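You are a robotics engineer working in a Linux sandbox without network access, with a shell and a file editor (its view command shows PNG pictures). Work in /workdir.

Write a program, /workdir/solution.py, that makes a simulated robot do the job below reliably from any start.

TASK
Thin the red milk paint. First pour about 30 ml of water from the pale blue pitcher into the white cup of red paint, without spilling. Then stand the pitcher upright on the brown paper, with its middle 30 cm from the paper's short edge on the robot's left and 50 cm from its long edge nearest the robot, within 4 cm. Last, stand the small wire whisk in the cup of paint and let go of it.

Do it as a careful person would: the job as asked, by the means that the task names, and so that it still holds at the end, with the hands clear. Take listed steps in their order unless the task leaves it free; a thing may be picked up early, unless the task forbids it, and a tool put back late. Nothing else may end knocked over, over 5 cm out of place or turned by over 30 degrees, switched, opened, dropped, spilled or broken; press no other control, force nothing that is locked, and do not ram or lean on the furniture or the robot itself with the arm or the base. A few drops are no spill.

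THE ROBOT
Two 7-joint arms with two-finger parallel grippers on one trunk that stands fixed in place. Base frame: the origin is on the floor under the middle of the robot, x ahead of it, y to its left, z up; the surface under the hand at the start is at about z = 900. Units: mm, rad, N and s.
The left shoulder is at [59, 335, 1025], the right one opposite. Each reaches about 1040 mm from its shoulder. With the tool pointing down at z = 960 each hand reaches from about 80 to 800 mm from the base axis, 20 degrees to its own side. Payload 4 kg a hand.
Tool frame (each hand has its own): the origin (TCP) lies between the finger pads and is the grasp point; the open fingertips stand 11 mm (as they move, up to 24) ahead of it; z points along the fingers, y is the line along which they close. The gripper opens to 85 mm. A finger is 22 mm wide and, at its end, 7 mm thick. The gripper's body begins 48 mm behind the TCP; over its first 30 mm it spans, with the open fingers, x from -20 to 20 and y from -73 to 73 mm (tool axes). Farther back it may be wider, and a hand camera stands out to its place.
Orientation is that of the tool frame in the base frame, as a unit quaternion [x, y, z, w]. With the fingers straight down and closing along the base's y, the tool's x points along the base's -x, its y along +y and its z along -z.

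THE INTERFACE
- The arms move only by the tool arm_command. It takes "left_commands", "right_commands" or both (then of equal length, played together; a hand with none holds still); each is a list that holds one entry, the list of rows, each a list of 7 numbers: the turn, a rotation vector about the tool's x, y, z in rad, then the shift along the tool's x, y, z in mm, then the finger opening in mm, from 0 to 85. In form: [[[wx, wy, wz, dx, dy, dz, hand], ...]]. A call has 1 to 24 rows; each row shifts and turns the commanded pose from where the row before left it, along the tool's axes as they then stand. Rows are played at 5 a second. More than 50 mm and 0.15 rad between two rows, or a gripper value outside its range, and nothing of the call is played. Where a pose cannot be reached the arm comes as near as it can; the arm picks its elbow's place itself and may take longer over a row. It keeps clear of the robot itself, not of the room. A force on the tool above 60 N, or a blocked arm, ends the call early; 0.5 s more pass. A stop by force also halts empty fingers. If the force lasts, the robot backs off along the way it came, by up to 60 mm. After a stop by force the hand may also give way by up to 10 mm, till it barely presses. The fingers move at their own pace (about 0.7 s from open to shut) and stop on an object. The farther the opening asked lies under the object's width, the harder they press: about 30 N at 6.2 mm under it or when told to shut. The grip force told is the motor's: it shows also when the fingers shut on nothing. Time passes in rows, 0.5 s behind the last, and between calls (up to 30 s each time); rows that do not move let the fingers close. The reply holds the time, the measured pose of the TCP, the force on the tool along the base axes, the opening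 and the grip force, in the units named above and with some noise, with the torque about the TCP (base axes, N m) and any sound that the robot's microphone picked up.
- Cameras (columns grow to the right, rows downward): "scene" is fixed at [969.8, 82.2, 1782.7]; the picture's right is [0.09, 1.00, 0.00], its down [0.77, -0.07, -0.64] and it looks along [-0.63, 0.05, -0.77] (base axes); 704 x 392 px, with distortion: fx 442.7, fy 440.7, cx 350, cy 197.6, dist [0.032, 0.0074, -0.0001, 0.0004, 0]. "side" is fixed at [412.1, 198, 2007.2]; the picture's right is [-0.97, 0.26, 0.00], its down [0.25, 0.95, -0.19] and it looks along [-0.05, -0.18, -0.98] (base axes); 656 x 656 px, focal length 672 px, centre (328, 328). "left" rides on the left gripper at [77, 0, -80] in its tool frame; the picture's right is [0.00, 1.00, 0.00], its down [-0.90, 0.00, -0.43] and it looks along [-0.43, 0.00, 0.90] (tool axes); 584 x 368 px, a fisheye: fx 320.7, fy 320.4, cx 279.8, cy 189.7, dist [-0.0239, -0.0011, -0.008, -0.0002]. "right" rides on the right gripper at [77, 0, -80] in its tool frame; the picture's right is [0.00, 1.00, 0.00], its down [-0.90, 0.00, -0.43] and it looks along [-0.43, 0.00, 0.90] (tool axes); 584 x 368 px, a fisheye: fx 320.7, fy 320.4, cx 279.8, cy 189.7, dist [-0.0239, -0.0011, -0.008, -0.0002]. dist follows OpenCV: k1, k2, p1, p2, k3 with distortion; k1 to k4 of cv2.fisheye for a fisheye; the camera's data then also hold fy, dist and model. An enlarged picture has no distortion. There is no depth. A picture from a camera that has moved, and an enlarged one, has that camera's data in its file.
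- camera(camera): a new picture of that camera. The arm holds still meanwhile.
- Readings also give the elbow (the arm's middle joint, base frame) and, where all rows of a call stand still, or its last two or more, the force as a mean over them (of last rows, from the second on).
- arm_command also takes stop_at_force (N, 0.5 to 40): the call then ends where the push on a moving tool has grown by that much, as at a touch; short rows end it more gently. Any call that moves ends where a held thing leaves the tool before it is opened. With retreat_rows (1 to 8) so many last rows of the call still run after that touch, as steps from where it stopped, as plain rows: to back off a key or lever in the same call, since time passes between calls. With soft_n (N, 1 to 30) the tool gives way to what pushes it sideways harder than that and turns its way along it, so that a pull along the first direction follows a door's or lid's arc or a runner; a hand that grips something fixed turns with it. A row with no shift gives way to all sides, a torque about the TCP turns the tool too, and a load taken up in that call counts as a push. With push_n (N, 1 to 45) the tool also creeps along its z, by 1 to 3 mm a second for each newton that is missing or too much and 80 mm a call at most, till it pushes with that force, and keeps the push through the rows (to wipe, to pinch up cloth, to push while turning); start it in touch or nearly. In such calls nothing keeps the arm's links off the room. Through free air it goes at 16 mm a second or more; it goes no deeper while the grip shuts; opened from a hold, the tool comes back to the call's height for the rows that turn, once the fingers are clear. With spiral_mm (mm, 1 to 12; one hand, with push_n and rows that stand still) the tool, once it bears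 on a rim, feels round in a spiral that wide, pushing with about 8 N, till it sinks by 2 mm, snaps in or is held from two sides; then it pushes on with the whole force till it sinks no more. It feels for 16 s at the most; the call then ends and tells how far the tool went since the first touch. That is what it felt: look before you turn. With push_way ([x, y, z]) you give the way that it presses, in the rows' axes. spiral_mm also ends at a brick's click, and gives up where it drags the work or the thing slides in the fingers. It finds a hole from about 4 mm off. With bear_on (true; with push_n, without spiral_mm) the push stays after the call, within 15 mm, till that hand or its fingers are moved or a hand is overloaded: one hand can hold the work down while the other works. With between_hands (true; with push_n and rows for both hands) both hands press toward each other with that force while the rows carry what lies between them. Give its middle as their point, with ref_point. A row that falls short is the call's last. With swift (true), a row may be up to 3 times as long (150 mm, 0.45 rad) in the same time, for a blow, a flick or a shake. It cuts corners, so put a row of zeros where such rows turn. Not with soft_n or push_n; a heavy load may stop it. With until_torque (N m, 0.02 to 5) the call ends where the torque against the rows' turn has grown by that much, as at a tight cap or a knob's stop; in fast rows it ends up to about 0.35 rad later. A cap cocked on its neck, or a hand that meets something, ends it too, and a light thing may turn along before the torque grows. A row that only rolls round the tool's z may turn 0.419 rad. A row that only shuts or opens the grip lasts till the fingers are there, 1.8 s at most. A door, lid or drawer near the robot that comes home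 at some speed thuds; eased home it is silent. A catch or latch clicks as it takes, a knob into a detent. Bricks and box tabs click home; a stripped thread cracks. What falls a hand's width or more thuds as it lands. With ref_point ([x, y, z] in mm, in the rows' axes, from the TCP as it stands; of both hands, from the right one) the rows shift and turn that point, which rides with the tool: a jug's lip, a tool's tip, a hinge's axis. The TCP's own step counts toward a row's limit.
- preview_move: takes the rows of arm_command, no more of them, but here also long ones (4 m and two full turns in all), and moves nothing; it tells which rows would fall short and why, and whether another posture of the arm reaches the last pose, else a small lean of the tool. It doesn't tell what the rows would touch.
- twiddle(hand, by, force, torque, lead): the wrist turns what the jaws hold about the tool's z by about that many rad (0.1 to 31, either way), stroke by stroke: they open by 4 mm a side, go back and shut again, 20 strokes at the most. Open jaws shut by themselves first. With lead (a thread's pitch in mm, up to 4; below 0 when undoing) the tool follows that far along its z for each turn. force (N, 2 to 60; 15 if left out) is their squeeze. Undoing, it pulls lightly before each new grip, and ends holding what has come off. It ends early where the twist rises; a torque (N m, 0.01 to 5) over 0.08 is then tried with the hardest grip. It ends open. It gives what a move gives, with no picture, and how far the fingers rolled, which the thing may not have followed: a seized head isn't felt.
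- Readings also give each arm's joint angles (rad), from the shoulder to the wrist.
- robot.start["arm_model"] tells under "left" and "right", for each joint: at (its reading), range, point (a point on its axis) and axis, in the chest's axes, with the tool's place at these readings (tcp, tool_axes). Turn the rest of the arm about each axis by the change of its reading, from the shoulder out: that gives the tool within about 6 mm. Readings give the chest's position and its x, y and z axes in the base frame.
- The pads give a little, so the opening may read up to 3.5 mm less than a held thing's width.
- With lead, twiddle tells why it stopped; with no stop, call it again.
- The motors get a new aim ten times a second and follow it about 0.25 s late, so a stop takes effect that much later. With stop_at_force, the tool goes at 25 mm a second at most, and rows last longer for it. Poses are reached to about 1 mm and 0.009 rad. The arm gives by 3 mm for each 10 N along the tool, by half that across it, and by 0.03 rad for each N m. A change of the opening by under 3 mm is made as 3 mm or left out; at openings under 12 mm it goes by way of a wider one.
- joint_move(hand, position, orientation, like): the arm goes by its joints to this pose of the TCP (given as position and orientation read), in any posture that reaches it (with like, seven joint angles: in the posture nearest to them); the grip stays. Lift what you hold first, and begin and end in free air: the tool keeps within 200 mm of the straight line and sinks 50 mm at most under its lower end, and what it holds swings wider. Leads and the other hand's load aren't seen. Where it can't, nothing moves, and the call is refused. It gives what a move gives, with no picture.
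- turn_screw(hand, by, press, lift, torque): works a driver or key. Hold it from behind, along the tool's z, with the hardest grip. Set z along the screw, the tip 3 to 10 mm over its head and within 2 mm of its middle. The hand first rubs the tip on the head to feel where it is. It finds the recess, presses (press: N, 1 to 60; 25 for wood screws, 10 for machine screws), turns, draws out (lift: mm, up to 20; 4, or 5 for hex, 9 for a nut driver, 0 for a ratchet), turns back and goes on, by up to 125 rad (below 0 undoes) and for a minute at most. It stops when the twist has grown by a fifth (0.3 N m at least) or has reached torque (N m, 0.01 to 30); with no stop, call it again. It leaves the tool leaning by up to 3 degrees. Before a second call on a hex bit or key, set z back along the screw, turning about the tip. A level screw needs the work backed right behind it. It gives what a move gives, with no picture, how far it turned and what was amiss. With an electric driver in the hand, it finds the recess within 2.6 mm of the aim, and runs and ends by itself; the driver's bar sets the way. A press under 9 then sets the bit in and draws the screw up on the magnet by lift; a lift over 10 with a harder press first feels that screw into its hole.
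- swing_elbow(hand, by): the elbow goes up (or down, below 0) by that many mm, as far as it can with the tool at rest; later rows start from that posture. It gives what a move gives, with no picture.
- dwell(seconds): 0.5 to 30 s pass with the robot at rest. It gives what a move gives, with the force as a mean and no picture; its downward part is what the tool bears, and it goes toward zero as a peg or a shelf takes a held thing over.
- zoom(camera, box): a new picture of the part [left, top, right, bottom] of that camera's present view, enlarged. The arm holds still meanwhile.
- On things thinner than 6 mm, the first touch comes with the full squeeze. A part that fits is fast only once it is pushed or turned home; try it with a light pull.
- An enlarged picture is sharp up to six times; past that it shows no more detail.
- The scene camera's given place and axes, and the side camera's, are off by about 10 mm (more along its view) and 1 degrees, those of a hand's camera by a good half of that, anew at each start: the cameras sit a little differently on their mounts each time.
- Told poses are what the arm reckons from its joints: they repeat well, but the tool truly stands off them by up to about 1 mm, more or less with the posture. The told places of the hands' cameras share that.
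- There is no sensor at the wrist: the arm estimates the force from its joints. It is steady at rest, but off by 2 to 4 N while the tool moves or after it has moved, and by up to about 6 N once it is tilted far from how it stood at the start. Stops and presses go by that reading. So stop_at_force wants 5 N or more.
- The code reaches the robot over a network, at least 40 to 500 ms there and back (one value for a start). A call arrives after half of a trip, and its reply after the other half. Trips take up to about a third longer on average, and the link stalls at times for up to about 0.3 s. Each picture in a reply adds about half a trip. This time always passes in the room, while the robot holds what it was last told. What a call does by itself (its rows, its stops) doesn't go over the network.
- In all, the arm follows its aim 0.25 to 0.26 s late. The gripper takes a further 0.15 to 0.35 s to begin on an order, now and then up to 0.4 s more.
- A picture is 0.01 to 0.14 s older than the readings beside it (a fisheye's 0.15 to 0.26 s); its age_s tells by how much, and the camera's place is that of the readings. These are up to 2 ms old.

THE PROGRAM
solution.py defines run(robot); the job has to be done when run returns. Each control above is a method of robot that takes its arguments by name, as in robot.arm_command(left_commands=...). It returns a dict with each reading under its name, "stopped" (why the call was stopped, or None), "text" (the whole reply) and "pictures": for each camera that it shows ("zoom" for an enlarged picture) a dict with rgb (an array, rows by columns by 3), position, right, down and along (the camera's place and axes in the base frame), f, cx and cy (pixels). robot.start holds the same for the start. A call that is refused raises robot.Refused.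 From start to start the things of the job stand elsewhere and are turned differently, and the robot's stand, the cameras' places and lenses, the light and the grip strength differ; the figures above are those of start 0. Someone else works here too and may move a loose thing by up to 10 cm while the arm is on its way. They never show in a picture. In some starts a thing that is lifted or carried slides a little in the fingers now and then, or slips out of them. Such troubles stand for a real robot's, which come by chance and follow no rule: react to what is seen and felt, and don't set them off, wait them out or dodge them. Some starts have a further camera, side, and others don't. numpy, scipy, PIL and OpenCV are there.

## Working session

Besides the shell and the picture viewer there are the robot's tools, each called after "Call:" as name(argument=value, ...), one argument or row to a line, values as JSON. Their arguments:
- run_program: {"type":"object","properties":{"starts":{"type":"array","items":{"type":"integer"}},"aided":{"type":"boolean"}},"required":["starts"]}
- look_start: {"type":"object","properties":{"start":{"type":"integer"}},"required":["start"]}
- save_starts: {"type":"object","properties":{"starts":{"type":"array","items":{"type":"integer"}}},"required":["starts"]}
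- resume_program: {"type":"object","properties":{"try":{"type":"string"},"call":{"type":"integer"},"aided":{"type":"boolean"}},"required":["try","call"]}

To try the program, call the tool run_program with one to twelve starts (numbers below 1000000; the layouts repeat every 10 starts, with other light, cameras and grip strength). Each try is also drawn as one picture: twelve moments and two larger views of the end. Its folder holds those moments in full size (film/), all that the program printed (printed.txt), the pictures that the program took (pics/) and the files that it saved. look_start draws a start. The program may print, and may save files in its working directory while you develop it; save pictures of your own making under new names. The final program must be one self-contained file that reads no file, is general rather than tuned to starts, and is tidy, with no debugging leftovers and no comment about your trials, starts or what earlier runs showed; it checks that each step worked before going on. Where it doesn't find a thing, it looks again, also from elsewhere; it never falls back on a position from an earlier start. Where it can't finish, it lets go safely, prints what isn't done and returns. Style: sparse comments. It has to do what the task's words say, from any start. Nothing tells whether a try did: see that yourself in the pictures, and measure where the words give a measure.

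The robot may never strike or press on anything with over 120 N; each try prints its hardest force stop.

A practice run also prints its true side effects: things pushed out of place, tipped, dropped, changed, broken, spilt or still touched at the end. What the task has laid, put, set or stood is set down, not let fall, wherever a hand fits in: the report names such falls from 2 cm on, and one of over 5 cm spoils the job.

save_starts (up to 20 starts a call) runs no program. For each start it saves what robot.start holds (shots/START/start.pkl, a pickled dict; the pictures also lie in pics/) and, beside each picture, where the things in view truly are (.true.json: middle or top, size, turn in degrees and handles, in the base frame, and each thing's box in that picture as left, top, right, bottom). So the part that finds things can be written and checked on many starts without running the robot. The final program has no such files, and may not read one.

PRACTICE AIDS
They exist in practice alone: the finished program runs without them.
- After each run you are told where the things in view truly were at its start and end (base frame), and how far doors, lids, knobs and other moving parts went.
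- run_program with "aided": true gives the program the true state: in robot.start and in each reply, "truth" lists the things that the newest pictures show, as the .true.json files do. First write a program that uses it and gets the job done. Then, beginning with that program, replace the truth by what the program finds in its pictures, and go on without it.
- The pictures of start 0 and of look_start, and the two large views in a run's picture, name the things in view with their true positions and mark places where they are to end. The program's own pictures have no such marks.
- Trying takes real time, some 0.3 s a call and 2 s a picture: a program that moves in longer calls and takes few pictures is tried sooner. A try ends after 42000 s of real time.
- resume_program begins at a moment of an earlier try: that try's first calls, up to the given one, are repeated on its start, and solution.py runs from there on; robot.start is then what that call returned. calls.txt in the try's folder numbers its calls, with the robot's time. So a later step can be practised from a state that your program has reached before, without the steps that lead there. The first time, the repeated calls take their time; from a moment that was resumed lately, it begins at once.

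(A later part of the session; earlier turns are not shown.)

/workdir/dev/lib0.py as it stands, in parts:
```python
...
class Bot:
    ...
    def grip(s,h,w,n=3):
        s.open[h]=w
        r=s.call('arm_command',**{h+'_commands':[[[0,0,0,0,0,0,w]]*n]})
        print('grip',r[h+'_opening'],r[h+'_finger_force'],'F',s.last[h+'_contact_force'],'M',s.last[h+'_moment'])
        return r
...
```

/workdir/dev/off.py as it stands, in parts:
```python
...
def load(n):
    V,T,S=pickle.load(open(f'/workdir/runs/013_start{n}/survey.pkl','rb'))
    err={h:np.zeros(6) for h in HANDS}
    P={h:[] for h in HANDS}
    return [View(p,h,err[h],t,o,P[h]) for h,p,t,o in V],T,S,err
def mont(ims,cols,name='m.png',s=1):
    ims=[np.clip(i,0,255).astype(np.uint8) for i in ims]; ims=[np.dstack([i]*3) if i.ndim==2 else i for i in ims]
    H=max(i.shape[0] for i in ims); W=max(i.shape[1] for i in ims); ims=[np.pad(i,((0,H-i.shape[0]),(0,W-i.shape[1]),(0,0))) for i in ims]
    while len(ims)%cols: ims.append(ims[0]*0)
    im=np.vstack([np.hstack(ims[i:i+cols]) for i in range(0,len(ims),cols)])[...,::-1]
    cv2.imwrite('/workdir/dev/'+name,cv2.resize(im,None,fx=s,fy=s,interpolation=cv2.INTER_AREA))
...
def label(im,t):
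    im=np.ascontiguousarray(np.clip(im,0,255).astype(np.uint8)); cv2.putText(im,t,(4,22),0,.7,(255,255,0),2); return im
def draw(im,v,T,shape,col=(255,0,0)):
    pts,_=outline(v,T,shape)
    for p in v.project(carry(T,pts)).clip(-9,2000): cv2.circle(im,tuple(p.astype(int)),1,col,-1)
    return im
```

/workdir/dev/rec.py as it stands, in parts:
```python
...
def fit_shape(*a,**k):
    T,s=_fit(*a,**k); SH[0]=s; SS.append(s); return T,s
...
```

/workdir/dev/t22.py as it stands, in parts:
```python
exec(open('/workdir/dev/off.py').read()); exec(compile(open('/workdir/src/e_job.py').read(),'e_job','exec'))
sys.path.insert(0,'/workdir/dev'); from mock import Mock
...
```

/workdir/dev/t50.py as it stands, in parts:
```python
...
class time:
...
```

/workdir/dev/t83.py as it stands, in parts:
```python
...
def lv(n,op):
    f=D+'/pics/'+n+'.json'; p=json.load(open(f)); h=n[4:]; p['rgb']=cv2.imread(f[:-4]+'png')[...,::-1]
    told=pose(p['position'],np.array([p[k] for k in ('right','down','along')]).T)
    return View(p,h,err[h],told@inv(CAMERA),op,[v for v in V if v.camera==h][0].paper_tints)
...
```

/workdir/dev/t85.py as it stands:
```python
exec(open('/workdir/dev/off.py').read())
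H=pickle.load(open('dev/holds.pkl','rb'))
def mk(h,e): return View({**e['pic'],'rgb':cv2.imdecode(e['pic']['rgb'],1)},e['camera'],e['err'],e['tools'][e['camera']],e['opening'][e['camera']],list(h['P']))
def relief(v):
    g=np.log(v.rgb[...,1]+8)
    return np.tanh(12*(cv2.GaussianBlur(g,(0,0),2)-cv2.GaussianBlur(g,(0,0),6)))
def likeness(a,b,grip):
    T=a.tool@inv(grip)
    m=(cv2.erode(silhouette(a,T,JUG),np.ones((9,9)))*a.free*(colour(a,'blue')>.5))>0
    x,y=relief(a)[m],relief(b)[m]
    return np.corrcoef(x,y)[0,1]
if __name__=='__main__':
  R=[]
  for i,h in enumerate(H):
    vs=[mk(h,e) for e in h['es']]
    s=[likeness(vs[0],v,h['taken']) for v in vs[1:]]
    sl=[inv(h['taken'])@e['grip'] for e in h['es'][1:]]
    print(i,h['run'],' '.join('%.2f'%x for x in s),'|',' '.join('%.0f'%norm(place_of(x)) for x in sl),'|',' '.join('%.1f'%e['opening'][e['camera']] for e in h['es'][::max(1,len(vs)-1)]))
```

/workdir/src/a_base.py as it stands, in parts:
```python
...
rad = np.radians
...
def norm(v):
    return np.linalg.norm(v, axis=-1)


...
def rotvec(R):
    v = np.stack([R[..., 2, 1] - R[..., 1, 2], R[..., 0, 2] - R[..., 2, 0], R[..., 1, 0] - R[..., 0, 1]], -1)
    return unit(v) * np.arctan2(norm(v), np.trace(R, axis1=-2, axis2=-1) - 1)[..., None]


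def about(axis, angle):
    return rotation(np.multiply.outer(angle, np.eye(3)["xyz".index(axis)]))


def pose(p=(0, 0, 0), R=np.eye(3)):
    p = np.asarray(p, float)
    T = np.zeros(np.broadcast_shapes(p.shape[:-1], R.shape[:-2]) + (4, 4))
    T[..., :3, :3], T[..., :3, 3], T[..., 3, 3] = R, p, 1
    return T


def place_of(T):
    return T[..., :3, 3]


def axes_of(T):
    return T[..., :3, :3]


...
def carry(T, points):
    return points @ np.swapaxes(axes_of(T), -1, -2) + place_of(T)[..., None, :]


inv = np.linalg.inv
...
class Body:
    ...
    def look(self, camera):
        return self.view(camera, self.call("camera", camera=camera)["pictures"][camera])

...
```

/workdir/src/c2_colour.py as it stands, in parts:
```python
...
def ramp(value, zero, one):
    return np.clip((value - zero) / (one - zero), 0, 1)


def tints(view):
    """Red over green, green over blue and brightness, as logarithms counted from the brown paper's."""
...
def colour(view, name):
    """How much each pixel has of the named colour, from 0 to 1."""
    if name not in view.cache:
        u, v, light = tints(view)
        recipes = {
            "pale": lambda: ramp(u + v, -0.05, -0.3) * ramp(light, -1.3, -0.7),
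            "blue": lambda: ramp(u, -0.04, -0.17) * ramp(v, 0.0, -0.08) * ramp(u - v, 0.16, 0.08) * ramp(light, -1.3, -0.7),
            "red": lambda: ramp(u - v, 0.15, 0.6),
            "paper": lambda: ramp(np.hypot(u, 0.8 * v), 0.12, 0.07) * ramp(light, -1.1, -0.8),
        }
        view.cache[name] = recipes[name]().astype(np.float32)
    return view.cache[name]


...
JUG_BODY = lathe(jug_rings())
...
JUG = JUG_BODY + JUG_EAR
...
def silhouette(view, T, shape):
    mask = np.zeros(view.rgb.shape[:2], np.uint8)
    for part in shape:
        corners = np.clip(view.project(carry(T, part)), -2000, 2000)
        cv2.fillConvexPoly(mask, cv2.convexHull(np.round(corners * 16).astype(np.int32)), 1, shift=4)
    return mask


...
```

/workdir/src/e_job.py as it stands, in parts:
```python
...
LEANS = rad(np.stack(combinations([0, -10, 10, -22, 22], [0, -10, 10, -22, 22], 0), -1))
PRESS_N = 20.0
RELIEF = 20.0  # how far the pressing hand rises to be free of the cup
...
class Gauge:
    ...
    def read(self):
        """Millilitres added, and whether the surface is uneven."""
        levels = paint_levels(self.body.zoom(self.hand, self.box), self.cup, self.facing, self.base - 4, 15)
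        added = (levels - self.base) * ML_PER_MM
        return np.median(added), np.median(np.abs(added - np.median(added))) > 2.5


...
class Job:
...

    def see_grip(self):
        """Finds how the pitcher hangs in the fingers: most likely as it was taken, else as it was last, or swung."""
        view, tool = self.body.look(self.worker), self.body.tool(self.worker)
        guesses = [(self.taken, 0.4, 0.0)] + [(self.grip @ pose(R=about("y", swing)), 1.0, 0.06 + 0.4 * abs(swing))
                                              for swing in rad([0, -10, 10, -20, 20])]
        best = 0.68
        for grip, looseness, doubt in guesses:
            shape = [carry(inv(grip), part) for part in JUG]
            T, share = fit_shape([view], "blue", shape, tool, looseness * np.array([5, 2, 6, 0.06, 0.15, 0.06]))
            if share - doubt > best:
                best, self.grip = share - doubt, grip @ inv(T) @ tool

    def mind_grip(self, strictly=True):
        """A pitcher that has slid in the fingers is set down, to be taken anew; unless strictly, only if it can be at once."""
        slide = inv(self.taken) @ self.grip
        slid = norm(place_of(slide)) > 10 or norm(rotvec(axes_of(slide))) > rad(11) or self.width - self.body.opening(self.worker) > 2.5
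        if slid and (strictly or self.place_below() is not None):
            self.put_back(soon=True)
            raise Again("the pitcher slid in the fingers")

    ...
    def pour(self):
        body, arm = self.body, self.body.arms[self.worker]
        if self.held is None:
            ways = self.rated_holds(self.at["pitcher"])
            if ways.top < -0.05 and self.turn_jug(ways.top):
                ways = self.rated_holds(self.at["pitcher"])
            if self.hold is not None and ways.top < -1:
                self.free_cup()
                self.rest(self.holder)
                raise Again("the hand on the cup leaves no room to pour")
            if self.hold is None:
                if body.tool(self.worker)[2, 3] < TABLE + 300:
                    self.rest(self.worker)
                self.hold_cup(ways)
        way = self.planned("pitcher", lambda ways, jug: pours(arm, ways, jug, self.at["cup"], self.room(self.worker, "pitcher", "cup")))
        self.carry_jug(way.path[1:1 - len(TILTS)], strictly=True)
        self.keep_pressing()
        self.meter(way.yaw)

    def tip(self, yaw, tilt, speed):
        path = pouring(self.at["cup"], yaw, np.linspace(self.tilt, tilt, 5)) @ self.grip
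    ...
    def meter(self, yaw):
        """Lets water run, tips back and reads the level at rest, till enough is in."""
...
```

View /workdir/dev/m1.png

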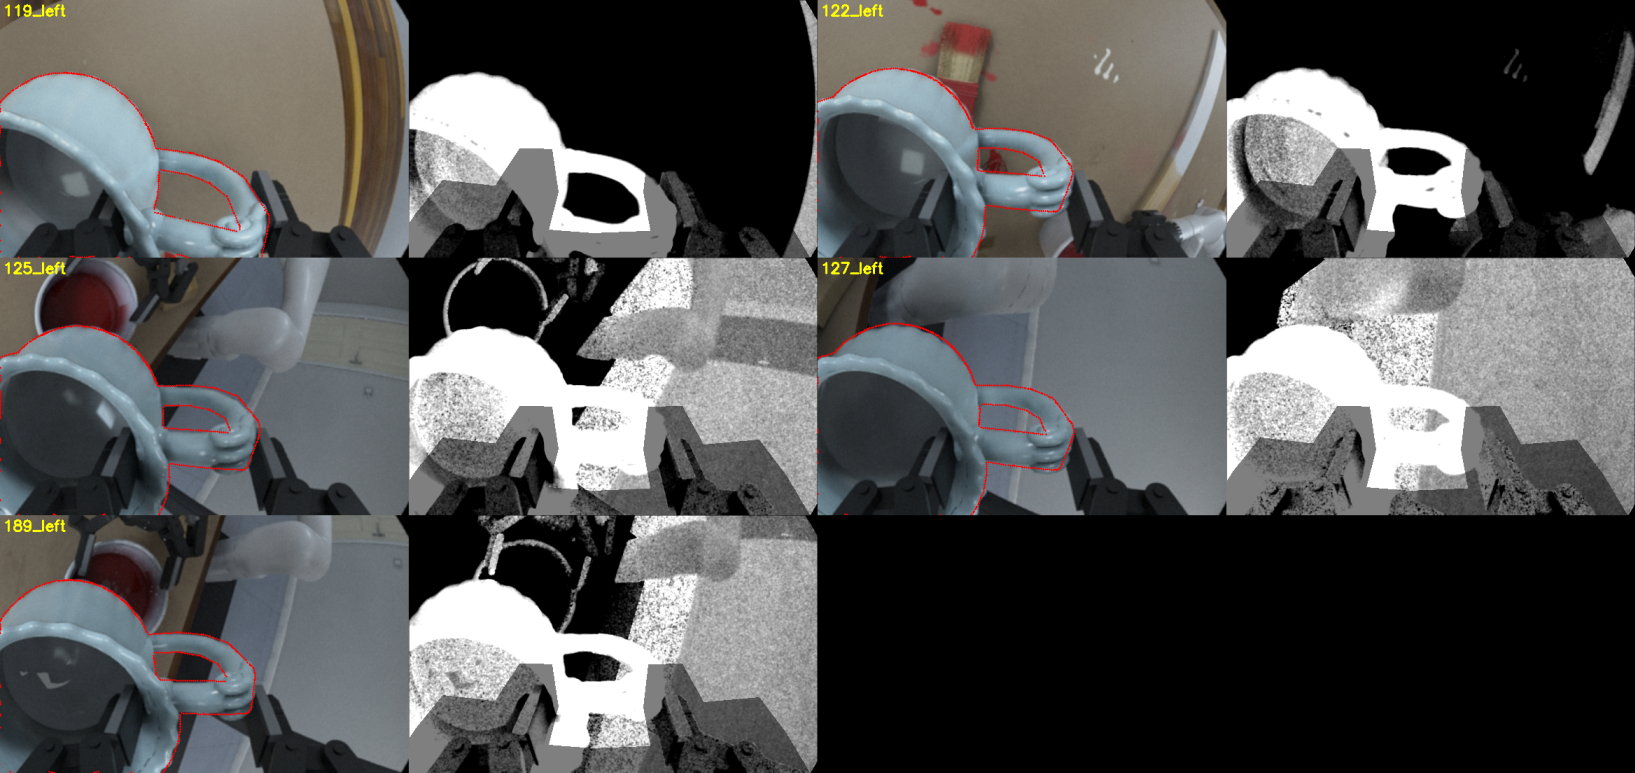

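```bash
cd /workdir && cat > dev/t88.py <<'EOF'
__name__='x'; exec(open('/workdir/dev/t85.py').read())
G=[(0,0),(0,-10),(0,10),(0,-20),(0,20),(12,0),(24,0)]
def fits(v,taken,grip):
    tool=v.tool; R=[]
    for g,loose in [(taken,.4)]+[(grip@pose([0,0,-d],about('y',rad(s))),1.) for d,s in G]:
        shape=[carry(inv(g),p) for p in JUG]
        T,share=fit_shape([v],'blue',shape,tool,loose*np.array([5,2,6,.06,.15,.06]))
        R.append((share,g@inv(T)@tool,g))
    return R
def pick_old(R,grip):
    best=.68
    for (share,gg,g),doubt in zip(R[:6],[0]+[.06+.4*abs(rad(s)) for d,s in G]):
        if share-doubt>best: best,grip=share-doubt,gg
    return grip,best
def pick_new(R,grip):
    best=.68
    for (share,gg,g),doubt in zip(R,[0]+[.06+.4*abs(rad(s))+d/300 for d,s in G]):
        if share-doubt>best and norm(place_of(inv(g)@gg))<15: best,grip=share-doubt,gg
    return grip,best
def job(i):
    h=H[i]; out=[]; grip=h['taken']
    for e in h['es']:
        v=mk(h,e); R=fits(v,h['taken'],grip); old=pick_old(R,grip); new=pick_new(R,grip); grip=new[0]
        out.append((R,old,new))
    return out
if sys.argv[1:]==['run']:
    import multiprocessing as mp
    with mp.get_context('fork').Pool(2) as p: res=p.map(eval('job'),range(len(H)),1) if 0 else None
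    k=int(0)
EOF
cat > dev/t88r.py <<'EOF'
import sys; k=int(sys.argv[1]); sys.argv=sys.argv[:1]
exec(open('/workdir/dev/t88.py').read())
pickle.dump({i:job(i) for i in range(k,len(H),2)},open('/workdir/dev/fits%d.pkl'%k,'wb'))
EOF
export OMP_NUM_THREADS=1 OPENBLAS_NUM_THREADS=1; time (python3 dev/t88r.py 0 & python3 dev/t88r.py 1; wait)
```

```text
real	5m25.129s
user	10m29.687s
sys	0m0.606s
```

```bash
cd /workdir && cat > dev/t89.py <<'EOF'
exec(open('/workdir/dev/t88.py').read())
F={**pickle.load(open('dev/fits0.pkl','rb')),**pickle.load(open('dev/fits1.pkl','rb'))}
def sl(h,g):
    s=inv(h['taken'])@g; return norm(place_of(s)),np.degrees(norm(rotvec(axes_of(s))))
flag=lambda a:a[0]>10 or a[1]>11
ims=[]; none=0
for i,h in enumerate(H):
    txt=[]; show=None
    for k,(R,old,new) in enumerate(F[i]):
        a,b=sl(h,old[0]),sl(h,new[0]); none+=new[1]==.68
        txt.append('%.0f/%.0f'%b+('*' if flag(a)!=flag(b) else '')+('?' if new[1]==.68 else ''))
        if flag(a)!=flag(b) and show is None: show=k
    if any('*' in t for t in txt) or any(flag(sl(h,n[0])) for _,_,n in F[i]): print(i,h['run'],' '.join(txt))
    if show is not None:
        v=mk(h,h['es'][show]); im=np.ascontiguousarray(v.rgb.astype(np.uint8)); R,old,new=F[i][show]
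        ims.append(label(draw(draw(im,v,v.tool@inv(old[0]),JUG),v,v.tool@inv(new[0]),JUG,(0,255,0)),'%d.%d %.2f %.2f'%(i,show,old[1],new[1])))
print(none); mont(ims,3,'m1.png',.9)
EOF
python3 dev/t89.py
```

```text
5 034_start124 2/2 1/2 7/2 6/2 13/7 18/9
6 034_start124 22/2
15 034_start129 2/1 2/1 3/2 4/3 5/2 11/5 12/5
17 035_start131 2/1 34/4
20 035_start133 3/1 4/2 12/2
46 038_start140 2/1 5/2 6/2 10/4
51 038_start144 6/1 3/2 3/2 4/2 16/2 16/2 15/1
57 038_start148 2/2 2/2 24/2
58 038_start148 2/2 4/5 4/5? 4/5? 9/11
60 038_start149 1/1 1/1 12/2
61 040_start150 4/2 3/2 4/2 3/1 13/6
65 040_start153 15/2
68 040_start155 4/1 9/1 12/1
82 042_start164 2/1 2/1 2/1 2/1 7/3 11/5 11/4
85 042_start166 2/1 3/1 4/4 4/4? 14/3 13/4 18/5
95 047_start903 0/1 16/20 16/19 16/19
104 047_start908 3/1 2/1 9/2 13/3
105 047_start908 1/2 8/3 11/6 12/7 13/6
106 047_start908 1/1 19/6 19/7 19/7
107 047_start908 19/1
109 047_start909 8/7 10/7 9/8 9/8 10/8
39Traceback (most recent call last):
  File "/workdir/dev/t89.py", line 17, in <module>
    print(none); mont(ims,3,'m1.png',.9)
                 ~~~~^^^^^^^^^^^^^^^^^^^
  File "<string>", line 10, in mont
ValueError: max() iterable argument is empty
```

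View /workdir/dev/m1.png

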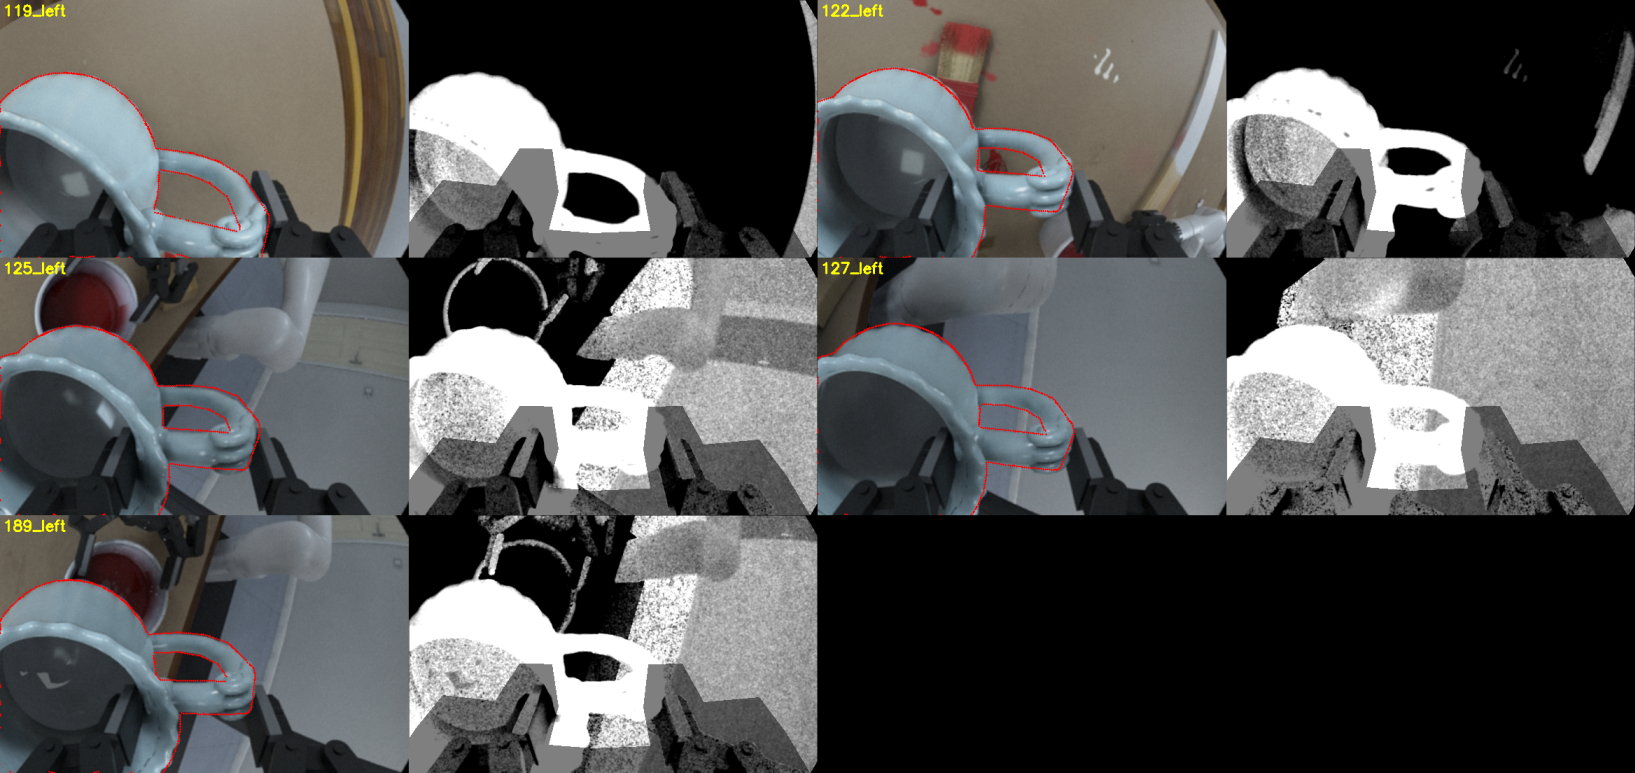

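```bash
cd /workdir && cat > dev/t90.py <<'EOF'
exec(open('/workdir/dev/t88.py').read())
F={**pickle.load(open('dev/fits0.pkl','rb')),**pickle.load(open('dev/fits1.pkl','rb'))}
def rel(v,a,b):
    g=np.log(v.rgb[...,1]+8)
    return np.tanh(8*(cv2.GaussianBlur(g,(0,0),a)-cv2.GaussianBlur(g,(0,0),b)))
def shift(a,b,grip):
    T=a.tool@inv(grip)
    m=(cv2.erode(silhouette(a,T,JUG_BODY),np.ones((15,15)))*a.free)>0
    A,B=rel(a,2.5,9),rel(b,2.5,9)
    sc=[]
    for dy in range(-60,31,3):
        Bs=np.roll(B,-dy,0); ok=m&np.roll(b.free>0,-dy,0); 
        if dy>0: ok[-dy:]=False
        sc.append(np.corrcoef(A[ok],Bs[ok])[0,1])
    sc=np.array(sc); return -60+3*sc.argmax(),sc.max(),sc[20]
rows=[]
for i,h in enumerate(H):
    vs=[mk(h,e) for e in h['es']]
    for k in range(1,len(vs)):
        g0,g1=F[i][0][2][0],F[i][k][2][0]
        rows.append((i,k,F[i][k][2][1]==.68,norm(place_of(inv(g0)@g1)),*shift(vs[0],vs[k],h['taken'])))
R=np.array(rows,float); np.set_printoptions(precision=2,suppress=True,linewidth=200)
print('nofit',[(int(r[0]),int(r[1]),int(r[4]),round(r[5],2)) for r in R[R[:,2]>0]])
G_=R[R[:,2]==0]
for lo,hi in ((0,3),(3,5),(5,8),(8,11),(11,50)):
    s=G_[(G_[:,3]>=lo)&(G_[:,3]<hi)]; print(lo,hi,len(s),np.percentile(s[:,4],[0,5,50,95,100]),np.percentile(s[:,5],[0,5,50]))
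EOF
python3 dev/t90.py
```

```text
nofit [(4, 2, 0, np.float64(0.86)), (4, 3, 0, np.float64(0.79)), (9, 3, 0, np.float64(0.36)), (14, 2, 3, np.float64(0.65)), (14, 3, 3, np.float64(0.74)), (24, 3, 0, np.float64(0.71)), (29, 2, 0, np.float64(0.68)), (29, 3, 3, np.float64(0.72)), (35, 2, 3, np.float64(0.68)), (35, 3, 3, np.float64(0.77)), (40, 2, 3, np.float64(0.79)), (40, 3, 3, np.float64(0.81)), (44, 2, 0, np.float64(0.66)), (44, 3, 0, np.float64(0.64)), (50, 2, 0, np.float64(0.82)), (50, 3, 0, np.float64(0.78)), (54, 3, 0, np.float64(0.35)), (56, 2, 0, np.float64(0.83)), (56, 3, 0, np.float64(0.86)), (56, 4, 0, np.float64(0.86)), (58, 2, 6, np.float64(0.82)), (58, 3, 12, np.float64(0.74)), (66, 2, -15, np.float64(0.59)), (66, 3, -15, np.float64(0.56)), (71, 3, 0, np.float64(0.36)), (75, 2, 12, np.float64(0.69)), (75, 3, 12, np.float64(0.76)), (81, 2, 0, np.float64(0.81)), (81, 3, 0, np.float64(0.76)), (85, 3, -15, np.float64(0.52)), (87, 2, 0, np.float64(0.86)), (87, 3, 0, np.float64(0.87)), (89, 2, 6, np.float64(0.74)), (89, 3, 3, np.float64(0.75)), (96, 2, 0, np.float64(0.84)), (96, 3, 0, np.float64(0.8)), (102, 3, 0, np.float64(0.78)), (103, 3, 0, np.float64(0.64)), (108, 3, 0, np.float64(0.82))]
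0 3 321 [-15.  -3.   0.   6.  30.] [0.22 0.36 0.8 ]
3 5 53 [-42.  -24.    0.    7.2  18. ] [0.25 0.31 0.56]
5 8 35 [-57.  -34.8 -15.   10.8  21. ] [0.19 0.22 0.39]
8 11 20 [-48.   -39.45 -21.     9.15  12.  ] [0.23 0.28 0.42]
11 50 21 [-60. -57.   0.  21.  30.] [0.07 0.08 0.19]
```

```bash
cd /workdir && cat > dev/t91.py <<'EOF'
exec(open('/workdir/dev/t88.py').read())
F={**pickle.load(open('dev/fits0.pkl','rb')),**pickle.load(open('dev/fits1.pkl','rb'))}
NF=[(i,k) for i in sorted(F) for k in range(len(F[i])) if F[i][k][2][1]==.68]
if len(sys.argv)==1:
  ims=[]
  for i,k in NF[::4]:
    v=mk(H[i],H[i]['es'][k]); u,w,l=tints(v)
    ims+=[label(v.rgb*1.3,'%d.%d'%(i,k)),colour(v,'blue')*255,ramp(cv2.GaussianBlur(u,(0,0),1.5),0,-.4)*255,ramp(cv2.GaussianBlur(u-w,(0,0),1.5),0.25,-.2)*255]
  mont(ims,8,'m1.png',.4)
EOF
python3 dev/t91.py
```

```text
(no output)
```

View /workdir/dev/m1.png

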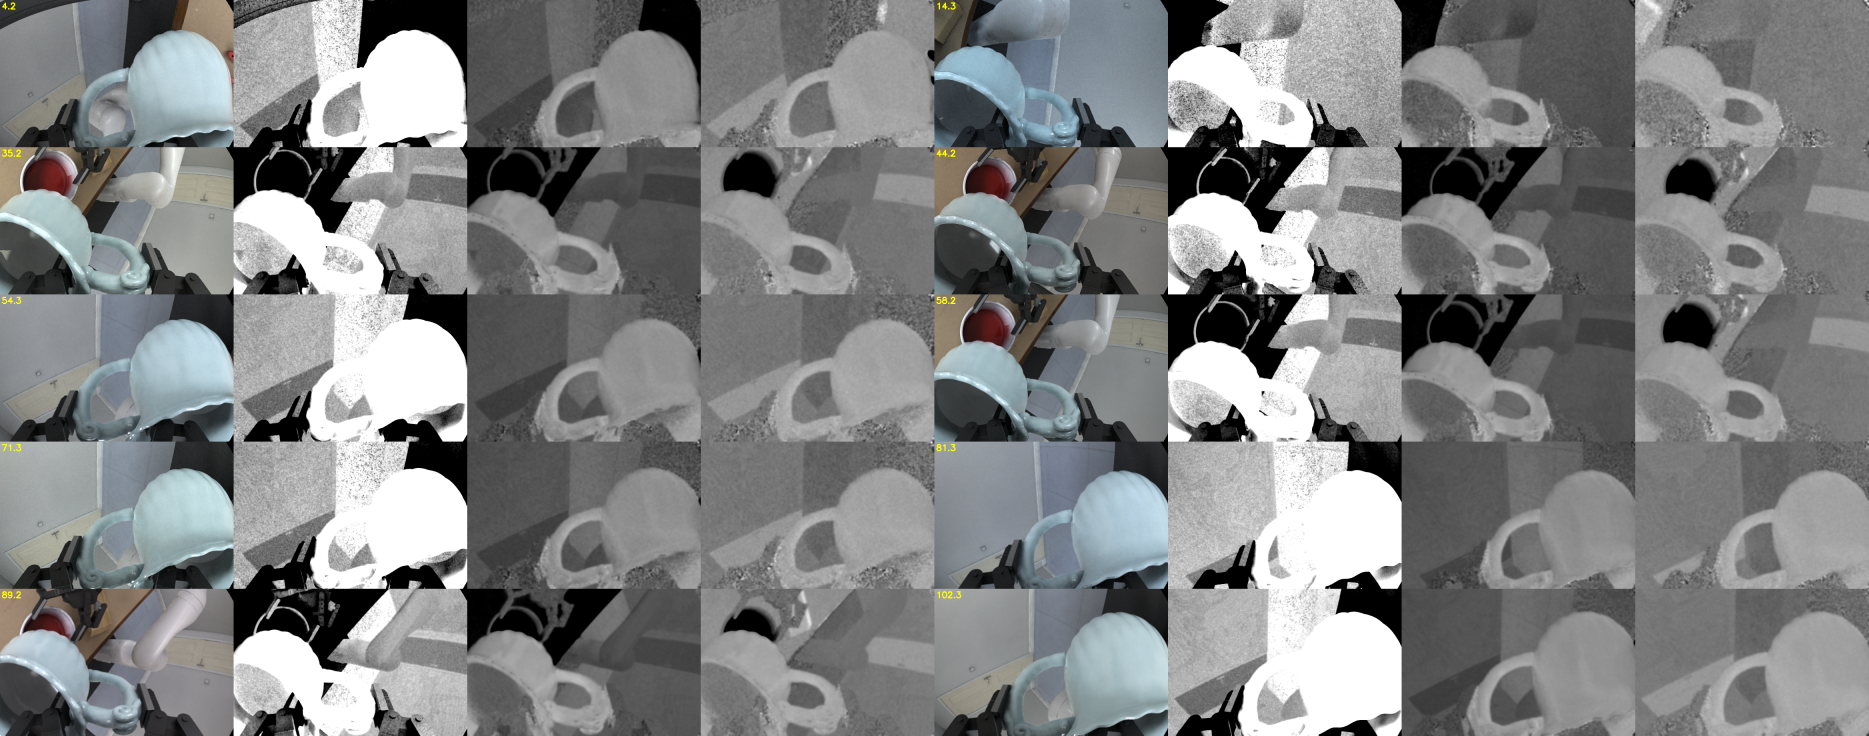

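```bash
cd /workdir && cat > dev/t92.py <<'EOF'
import sys; sys.argv=sys.argv[:1]+['x']
exec(open('/workdir/dev/t91.py').read())
def setc(v,a,b):
    u,w,l=tints(v); lev=np.percentile(u[l>-1],10)
    v.cache['blue']=(ramp(u-lev,a,b)*ramp(l,-1.3,-.7)).astype(np.float32)
ALL=[(i,k) for i in sorted(F) for k in range(len(F[i])) if (i,k) not in NF][::9]
for name,S in (('nofit',NF),('others',ALL)):
  for par in (None,(.12,.02),(.14,0),(.10,.03),(.16,.04)):
    sh=[];d=[]
    for i,k in S:
        v=mk(H[i],H[i]['es'][k]); g=F[i][k][2][0]
        if par: setc(v,*par)
        T,s=fit_shape([v],'blue',[carry(inv(g),p) for p in JUG],v.tool,.4*np.array([5,2,6,.06,.15,.06])); sh.append(s); d.append(norm(place_of(inv(T)@v.tool)))
    print(name,par,np.percentile(sh,[0,10,50,90]).round(2),np.percentile(d,[50,90,100]).round(1),flush=True)
EOF
time python3 dev/t92.py
```

```text
nofit None [0.33 0.41 0.52 0.67] [ 1.8  8.5 18. ]
nofit (0.12, 0.02) [0.68 0.71 0.79 0.83] [2.  4.  6.9]
nofit (0.14, 0) [0.55 0.6  0.75 0.81] [1.8 3.7 6.8]
nofit (0.1, 0.03) [0.73 0.78 0.81 0.84] [2.  4.3 7.1]
nofit (0.16, 0.04) [0.48 0.51 0.69 0.79] [1.6 4.1 5.5]
others None [0.7  0.77 0.81 0.87] [0.3 1.3 2. ]
others (0.12, 0.02) [0.67 0.75 0.8  0.85] [ 1.4  4.  11.1]
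others (0.14, 0) [0.7  0.75 0.8  0.85] [1.1 2.8 7.1]
others (0.1, 0.03) [0.69 0.74 0.8  0.85] [ 1.9  4.9 27.7]
others (0.16, 0.04) [0.73 0.76 0.81 0.87] [0.5 1.2 3. ]
real	1m7.883s
user	1m7.726s
sys	0m0.240s
```

```bash
cd /workdir && python3 - <<'EOF'
import re
p='src/c2_colour.py'; s=open(p).read()
s=s.replace('''            "red": lambda:''','''            "bluest": lambda: ramp(u - np.percentile(u[light > np.median(light) - 0.5], 10), 0.11, 0.025) * ramp(light, -1.3, -0.7),
            "red": lambda:''')
open(p,'w').write(s)
p='src/e_job.py'; s=open(p).read()
a=s.index('    def see_grip(self):'); b=s.index('    def mind_grip(')
s=s[:a]+'''    def see_grip(self):
        """Finds how the pitcher hangs in the fingers: most likely as it was taken, else as it was last, swung or sunk."""
        view, tool = self.body.look(self.worker), self.body.tool(self.worker)
        guesses = [(self.taken, 0.4, 0.0)] + [(self.grip @ pose([0, 0, -sunk], about("y", rad(swing))), 1.0, 0.06 + abs(swing) / 140 + sunk / 300)
                                              for sunk, swing in SLIDES]
        for name in ("blue", "bluest"):
            fits = []
            for grip, looseness, doubt in guesses:
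                shape = [carry(inv(grip), part) for part in JUG]
                T, share = fit_shape([view], name, shape, tool, looseness * np.array([5, 2, 6, 0.06, 0.15, 0.06]))
                if share - doubt > 0.68 and norm(place_of(T) - place_of(tool)) < 15:
                    fits.append((share - doubt, grip @ inv(T) @ tool))
            if fits:
                self.grip = max(fits, key=lambda fit: fit[0])[1]
                return

'''+s[b:]
s=s.replace('''PRESS_N = 20.0''','''SLIDES = [(0, 0), (0, -10), (0, 10), (0, -20), (0, 20), (12, 0), (24, 0)]  # of the pitcher in the fingers, mm and degrees
PRESS_N = 20.0''')
s=s.replace('''        self.meter(way.yaw)
''','''        self.meter(way.yaw)
        self.see_grip()
''')
open(p,'w').write(s)
EOF
cat > dev/t93.py <<'EOF'
import sys; sys.argv=sys.argv[:1]+['x']
exec(open('/workdir/dev/t91.py').read())
exec(open('/workdir/src/e_job.py').read())
import types
def see(v,taken,grip):
    j=types.SimpleNamespace(taken=taken,grip=grip,worker='left',body=types.SimpleNamespace(look=lambda h:v,tool=lambda h:v.tool))
    t=time.time(); Job.see_grip(j); s=inv(taken)@j.grip
    return '%.0f/%.0f%s(%.1fs)'%(norm(place_of(s)),np.degrees(norm(rotvec(axes_of(s)))),'?' if j.grip is grip else '',time.time()-t)
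print(*['%d.%d:%s'%(i,k,see(mk(H[i],H[i]['es'][k]),H[i]['taken'],F[i][k][2][0])) for i,k in NF])
__name__='x'; exec(open('/workdir/dev/t83.py').read().split("for n in ('119_left','122")[0]); exec(open('/workdir/src/e_job.py').read())
for n in ('119_left','122_left','125_left','127_left','189_left'): print(n,see(lv(n,60),taken,taken))
EOF
python3 dev/t93.py
```

```text
4.2:7/5(1.9s) 4.3:4/3(2.0s) 9.3:3/2(2.0s) 14.2:1/1(2.1s) 14.3:1/1(2.0s) 24.3:4/3(1.9s) 29.2:1/2(2.2s) 29.3:1/1(2.1s) 35.2:2/2(2.1s) 35.3:2/1(2.1s) 40.2:2/2(2.1s) 40.3:1/2(2.1s) 44.2:1/2(2.1s) 44.3:3/1(1.9s) 50.2:5/4(2.0s) 50.3:1/1(1.9s) 54.3:2/3(2.0s) 56.2:1/2(2.1s) 56.3:1/1(2.0s) 56.4:1/3(2.0s) 58.2:2/5(1.9s) 58.3:7/9(2.2s) 66.2:2/4(2.1s) 66.3:1/2(2.0s) 71.3:3/3(1.9s) 75.2:2/3(2.0s) 75.3:2/3(1.9s) 81.2:6/5(2.3s) 81.3:5/3(2.0s) 85.3:2/3(2.1s) 87.2:1/2(2.4s) 87.3:1/1(2.2s) 89.2:3/4(2.2s) 89.3:5/4(2.1s) 96.2:2/3(2.1s) 96.3:1/1(2.0s) 102.3:2/2(2.1s) 103.3:2/1(2.2s) 108.3:3/2(2.1s)
[550.51422591 261.1242713  900.        ] [167.86926515  -0.        ]
104_left (array([550.6, 261.2, 900. ]), array([168.1,  -0. ]))
111_left (array([550.5, 261.1, 900. ]), array([167.9,  -0. ]))
113_left (array([550.5, 261.1, 900. ]), array([167.8,  -0. ]))
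[-75.87525023  -0.13020656 115.94419772]
119_left 2/2(1.1s)
122_left 23/7(1.4s)
125_left 22/8(2.3s)
127_left 25/6(2.1s)
189_left 30/15(2.3s)
```

```bash
cd /workdir && python3 - <<'EOF'
p='src/e_job.py'; s=open(p).read()
a=s.index('    def see_grip(self):'); b=s.index('    def mind_grip(')
s=s[:a]+'''    def see_grip(self):
        """Finds how the pitcher hangs in the fingers: most likely as it was taken, else as it was last, swung or sunk.
        Before a bluish floor its outline is vague, and only a large slide is believed."""
        view, tool = self.body.look(self.worker), self.body.tool(self.worker)
        guesses = [(self.taken, 0.4, 0.0)]
        for sunk, swing in SLIDES:
            guesses.append((self.grip @ pose([0, 0, -sunk], about("y", rad(swing))), 1.0, 0.06 + abs(swing) / 140 + sunk / 300))
        for name, least in (("blue", 0), ("bluest", 9)):
            fits = []
            for grip, looseness, doubt in guesses:
                shape = [carry(inv(grip), part) for part in JUG]
                T, share = fit_shape([view], name, shape, tool, looseness * np.array([5, 2, 6, 0.06, 0.15, 0.06]))
                if share - doubt > 0.68 and norm(place_of(T) - place_of(tool)) < 15:
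                    fits.append((share - doubt, grip @ inv(T) @ tool))
            if fits:
                _, grip = max(fits, key=lambda fit: fit[0])
                if norm(place_of(grip) - place_of(self.grip)) >= least:
                    self.grip = grip
                return

'''+s[b:]
open(p,'w').write(s)
EOF
python3 dev/t93.py | cut -c1-900; cat dev/build.sh; sed -n 1,60p dev/mc.py
```

```text
4.2:3/3?(1.9s) 4.3:3/3?(1.8s) 9.3:3/2?(1.8s) 14.2:2/1?(2.2s) 14.3:2/1?(2.1s) 24.3:6/4?(2.0s) 29.2:1/1?(2.0s) 29.3:1/1?(2.1s) 35.2:2/1?(2.1s) 35.3:2/1?(2.1s) 40.2:2/2?(2.1s) 40.3:2/2?(2.0s) 44.2:4/2?(2.0s) 44.3:4/2?(2.0s) 50.2:1/0?(2.1s) 50.3:1/0?(2.0s) 54.3:4/2?(2.0s) 56.2:2/2?(2.0s) 56.3:2/2?(1.9s) 56.4:2/2?(1.9s) 58.2:4/5?(2.0s) 58.3:4/5?(2.1s) 66.2:2/2?(2.1s) 66.3:2/2?(2.0s) 71.3:6/3?(2.0s) 75.2:3/3?(2.1s) 75.3:3/3?(1.9s) 81.2:4/2?(2.3s) 81.3:4/2?(1.9s) 85.3:4/4?(1.9s) 87.2:1/2?(2.3s) 87.3:1/2?(2.1s) 89.2:2/2?(2.3s) 89.3:2/2?(2.3s) 96.2:1/1?(2.1s) 96.3:1/1?(2.0s) 102.3:2/2?(2.0s) 103.3:3/0?(2.1s) 108.3:4/3?(2.0s)
[550.51422591 261.1242713  900.        ] [167.86926515  -0.        ]
104_left (array([550.6, 261.2, 900. ]), array([168.1,  -0. ]))
111_left (array([550.5, 261.1, 900. ]), array([167.9,  -0. ]))
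113_left (array([550.5, 261.1, 900. ]), array([167.8,  -0. ]))
[-75.87525023  -0.13020656 115.94419772]
119_left 2/2(1.1s)
122_left 23/7(1.4s)
125_left 22/8(2.2s)
127_left 25/6(2.3s)
189_left 30/15(2.5s)
#!/bin/sh
# build.sh dry|wet|final
cd /workdir; cat src/[a-e]*.py > solution.py
[ "$1" = dry ] && { echo "DRY=True"; cat dev/rec.py; } >> solution.py
[ "$1" = wet ] && { echo "DRY=False"; cat dev/rec.py; } >> solution.py
python3 -m py_compile solution.py && wc -l solution.py
import os; os.environ['OMP_NUM_THREADS']=os.environ['OPENBLAS_NUM_THREADS']='1'
exec(open('/workdir/dev/joblib.py').read())
import io,contextlib,multiprocessing as mp
class Kin(Mock):
    def __init__(s):
        Mock.__init__(s,0); s.arms={h:Arm(s.start,h) for h in HANDS}; s.q={h:np.array(s.start[h+'_joint angles']) for h in HANDS}; s.open={h:85. for h in HANDS}; s.j=None; s.notes=[]
    def rep(s,h):
        T=s.arms[h].forward(s.q[h][None])[0][0]
        return {'stopped':None,h+'_position':place_of(T),h+'_orientation':quaternion(axes_of(T)),h+'_joint angles':s.q[h],h+'_opening':s.open[h]}
    def joint_move(s,hand,position,orientation,like): s.q[hand]=np.array(like); return s.rep(hand)
    def dwell(s,seconds): return {'stopped':None}
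    def arm_command(s,left_commands=None,right_commands=None,**o):
        if left_commands and right_commands: return {**s.arm_command(left_commands),**s.arm_command(None,right_commands)}
        h='left' if left_commands else 'right'; T=s.arms[h].forward(s.q[h][None])[0][0]
        for r in (left_commands or right_commands)[0]:
            T=T@pose(r[3:6],rotation(np.array(r[:3]))); s.q[h]=s.arms[h].solve(T[None],s.q[h][None],3)[0][0]
            s.open[h]=r[6] or (60 if T[2,3]>960 else 10)
        return s.rep(h)
Job.confirm=lambda j,h,n:None
Job.see_grip=lambda j:None
Job.check_grip=lambda j:None
Job.mind_grip=lambda j,strictly=True:None
Job.press=Job.keep_pressing=lambda j:None
Job.search=lambda j,*a:None
Body.look=lambda b,h:None
fit_shape=lambda *a:(None,1)
def meter(j,yaw):
    j.tilt=FIRST_TILT; j.tip(yaw,rad(74),.05); j.tip(yaw,FIRST_TILT,.05); j.poured=30
Job.meter=meter
_sd=Job.set_down
def sd(j,T):
    f=j.body.follow; j.body.follow=lambda h,w,st,**o:f(h,[T@j.grip] if 'stop_at_force' in o else w,st); _sd(j,T); del j.body.follow; print('put',end=' ')
Job.set_down=sd
_sl=Job.slide_jug
def sl(j):
    a=j.at['pitcher']; t=time.time(); _sl(j); b=j.at['pitcher']; print('slid',(place_of(b)-place_of(a))[:2].round(),D(angles_of(b)[0]-angles_of(a)[0]),'%.0fs'%(time.time()-t),end=' ')
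Job.slide_jug=sl
def layout(k):
    r=np.random.default_rng(k); at,stand,H=R[100]; d=r.integers(-1,2,2)*50; d3=np.r_[d,0]
    H=ndimage.shift(H,d/10,order=0,mode='nearest'); room=Room(H); W=shifted(at['whisk'],d3)
    while True:
        yaw=r.uniform(-np.pi,np.pi); J=pose(np.r_[r.uniform([500,150],[710,340]),TABLE]+d3+19.6*heading(yaw),about('z',yaw)); C=pose(np.r_[r.uniform([190,-235],[530,-115]),TABLE]+d3)
        if room.including('whisk',W).gap(place_of(C)[None,None]+40*UP,np.zeros(1))>38 and norm(place_of(C)-carry(W,np.array([[x,0,0] for x in(-40,40,110)]))).min()>90: break
    return dict(pitcher=J,cup=C,whisk=W),stand+d3,room,d
def one(k):
    at,stand,room,d=layout(k); t=time.time(); out=io.StringIO()
    def survey(j):
        j.at=dict(at); j.stand=stand; j.fixed=room
        for h in HANDS: j.rest(h)
    Job.survey=survey
    with contextlib.redirect_stdout(out): run(Kin())
    o=out.getvalue().replace('\n',' ').replace('Trying again: ','').replace('Done, with about 30 ml poured.','OK')
    s='%d d%s jug %s %d cup %s %.0fs %s'%(k,d,carry(at['pitcher'],np.array([[-19.6,0,0]]))[0,:2].round(),D(angles_of(at['pitcher'])[0]),place_of(at['cup'])[:2].round(),time.time()-t,o[:110]+' ... '+o[-150:] if len(o)>260 else o)
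    print(s,flush=True)
if __name__=='__main__':
    with mp.Pool(2) as p: p.map(one,eval(sys.argv[1]),1)
```

```bash
cd /workdir && sh dev/build.sh final && cp solution.py old/solution_final_e.py && md5sum solution.py
```

```text
1720 solution.py
246e6a7a9ae4a434b6178bc567369f0f  solution.py
```

Call:
run_program(
  starts=[528],
)

```text
start 528: the program ran to its end; ended at 429 s after 217 calls; force stops 0; side effects: none; picture: runs/054_start528/film.png
truly, at the start (base frame, mm): pale blue pitcher middle [647.0, 269.0, 978.0], turned -70.0 degrees; paint cup middle [291.0, -153.0, 938.0], turned 99.0 degrees; papered table top top [540.0, -300.0, 900.0], turned -90.0 degrees; mini whisk middle [316.0, 1.0, 912.0], turned -6.0 degrees; white mixing cup middle [280.0, 595.0, 938.0], turned -90.0 degrees; bottle cap middle [326.0, 323.0, 1030.0], turned -28.0 degrees; kitchen scale tare button middle [238.0, 729.0, 919.0], slid to -0.0 (shut 0.0, open 2.0); powder spoon middle [475.0, 700.0, 909.0], turned -87.0 degrees; bonding agent bottle middle [326.0, 323.0, 967.0], turned -28.0 degrees; kitchen scale middle [320.0, 790.0, 909.0], turned -86.0 degrees; two-inch paint brush middle [405.0, 57.0, 907.0], turned 4.0 degrees; yellow mixing cup middle [580.0, 600.0, 938.0], turned -90.0 degrees; kraft paper sheet middle [534.0, -316.0, 900.0], its own corners [[172.0, 411.0, 900.0], [165.0, -1039.0, 900.0], [887.0, -1044.0, 900.0], [888.0, 435.0, 900.0]], 100% lying open; half-painted board middle [504.0, -424.0, 910.0], turned -21.0 degrees; used measuring scoop middle [356.0, 231.0, 918.0], turned -90.0 degrees; mixer switch middle [424.0, 922.0, 933.0], slid to 0.0 (shut 0.0, open 12.0)
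truly, at the end (base frame, mm): pale blue pitcher middle [645.0, 116.0, 978.0], turned 34.0 degrees; paint cup middle [291.0, -154.0, 938.0], turned 99.0 degrees; papered table top top [540.0, -300.0, 900.0], turned -90.0 degrees; mini whisk middle [269.0, -145.0, 960.0], turned -16.0 degrees; bottle cap middle [326.0, 323.0, 1030.0], turned -28.0 degrees; bonding agent bottle middle [326.0, 323.0, 967.0], turned -28.0 degrees; white mixing cup middle [280.0, 595.0, 938.0], turned -90.0 degrees; used measuring scoop middle [356.0, 231.0, 918.0], turned -90.0 degrees; half-painted board middle [504.0, -424.0, 910.0], turned -21.0 degrees; kraft paper sheet middle [534.0, -316.0, 900.0], its own corners [[172.0, 410.0, 900.0], [165.0, -1039.0, 900.0], [887.0, -1044.0, 900.0], [888.0, 435.0, 900.0]], 100% lying open; wax lump middle [339.0, -697.0, 906.0], turned -90.0 degrees
truly, parts that move: kitchen scale tare button slides from 0 (shut) to 2 (open) mm: -0 at the start, -0 to -0 on the way, -0 at the end; mixer switch slides from 0 (shut) to 12 (open) mm: 0 at the start, 0 to 0 on the way, 0 at the end
Trying again: the pitcher is not in the hand.
Trying again: the pitcher is not in the hand.
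Done, with about 30 ml poured.
```

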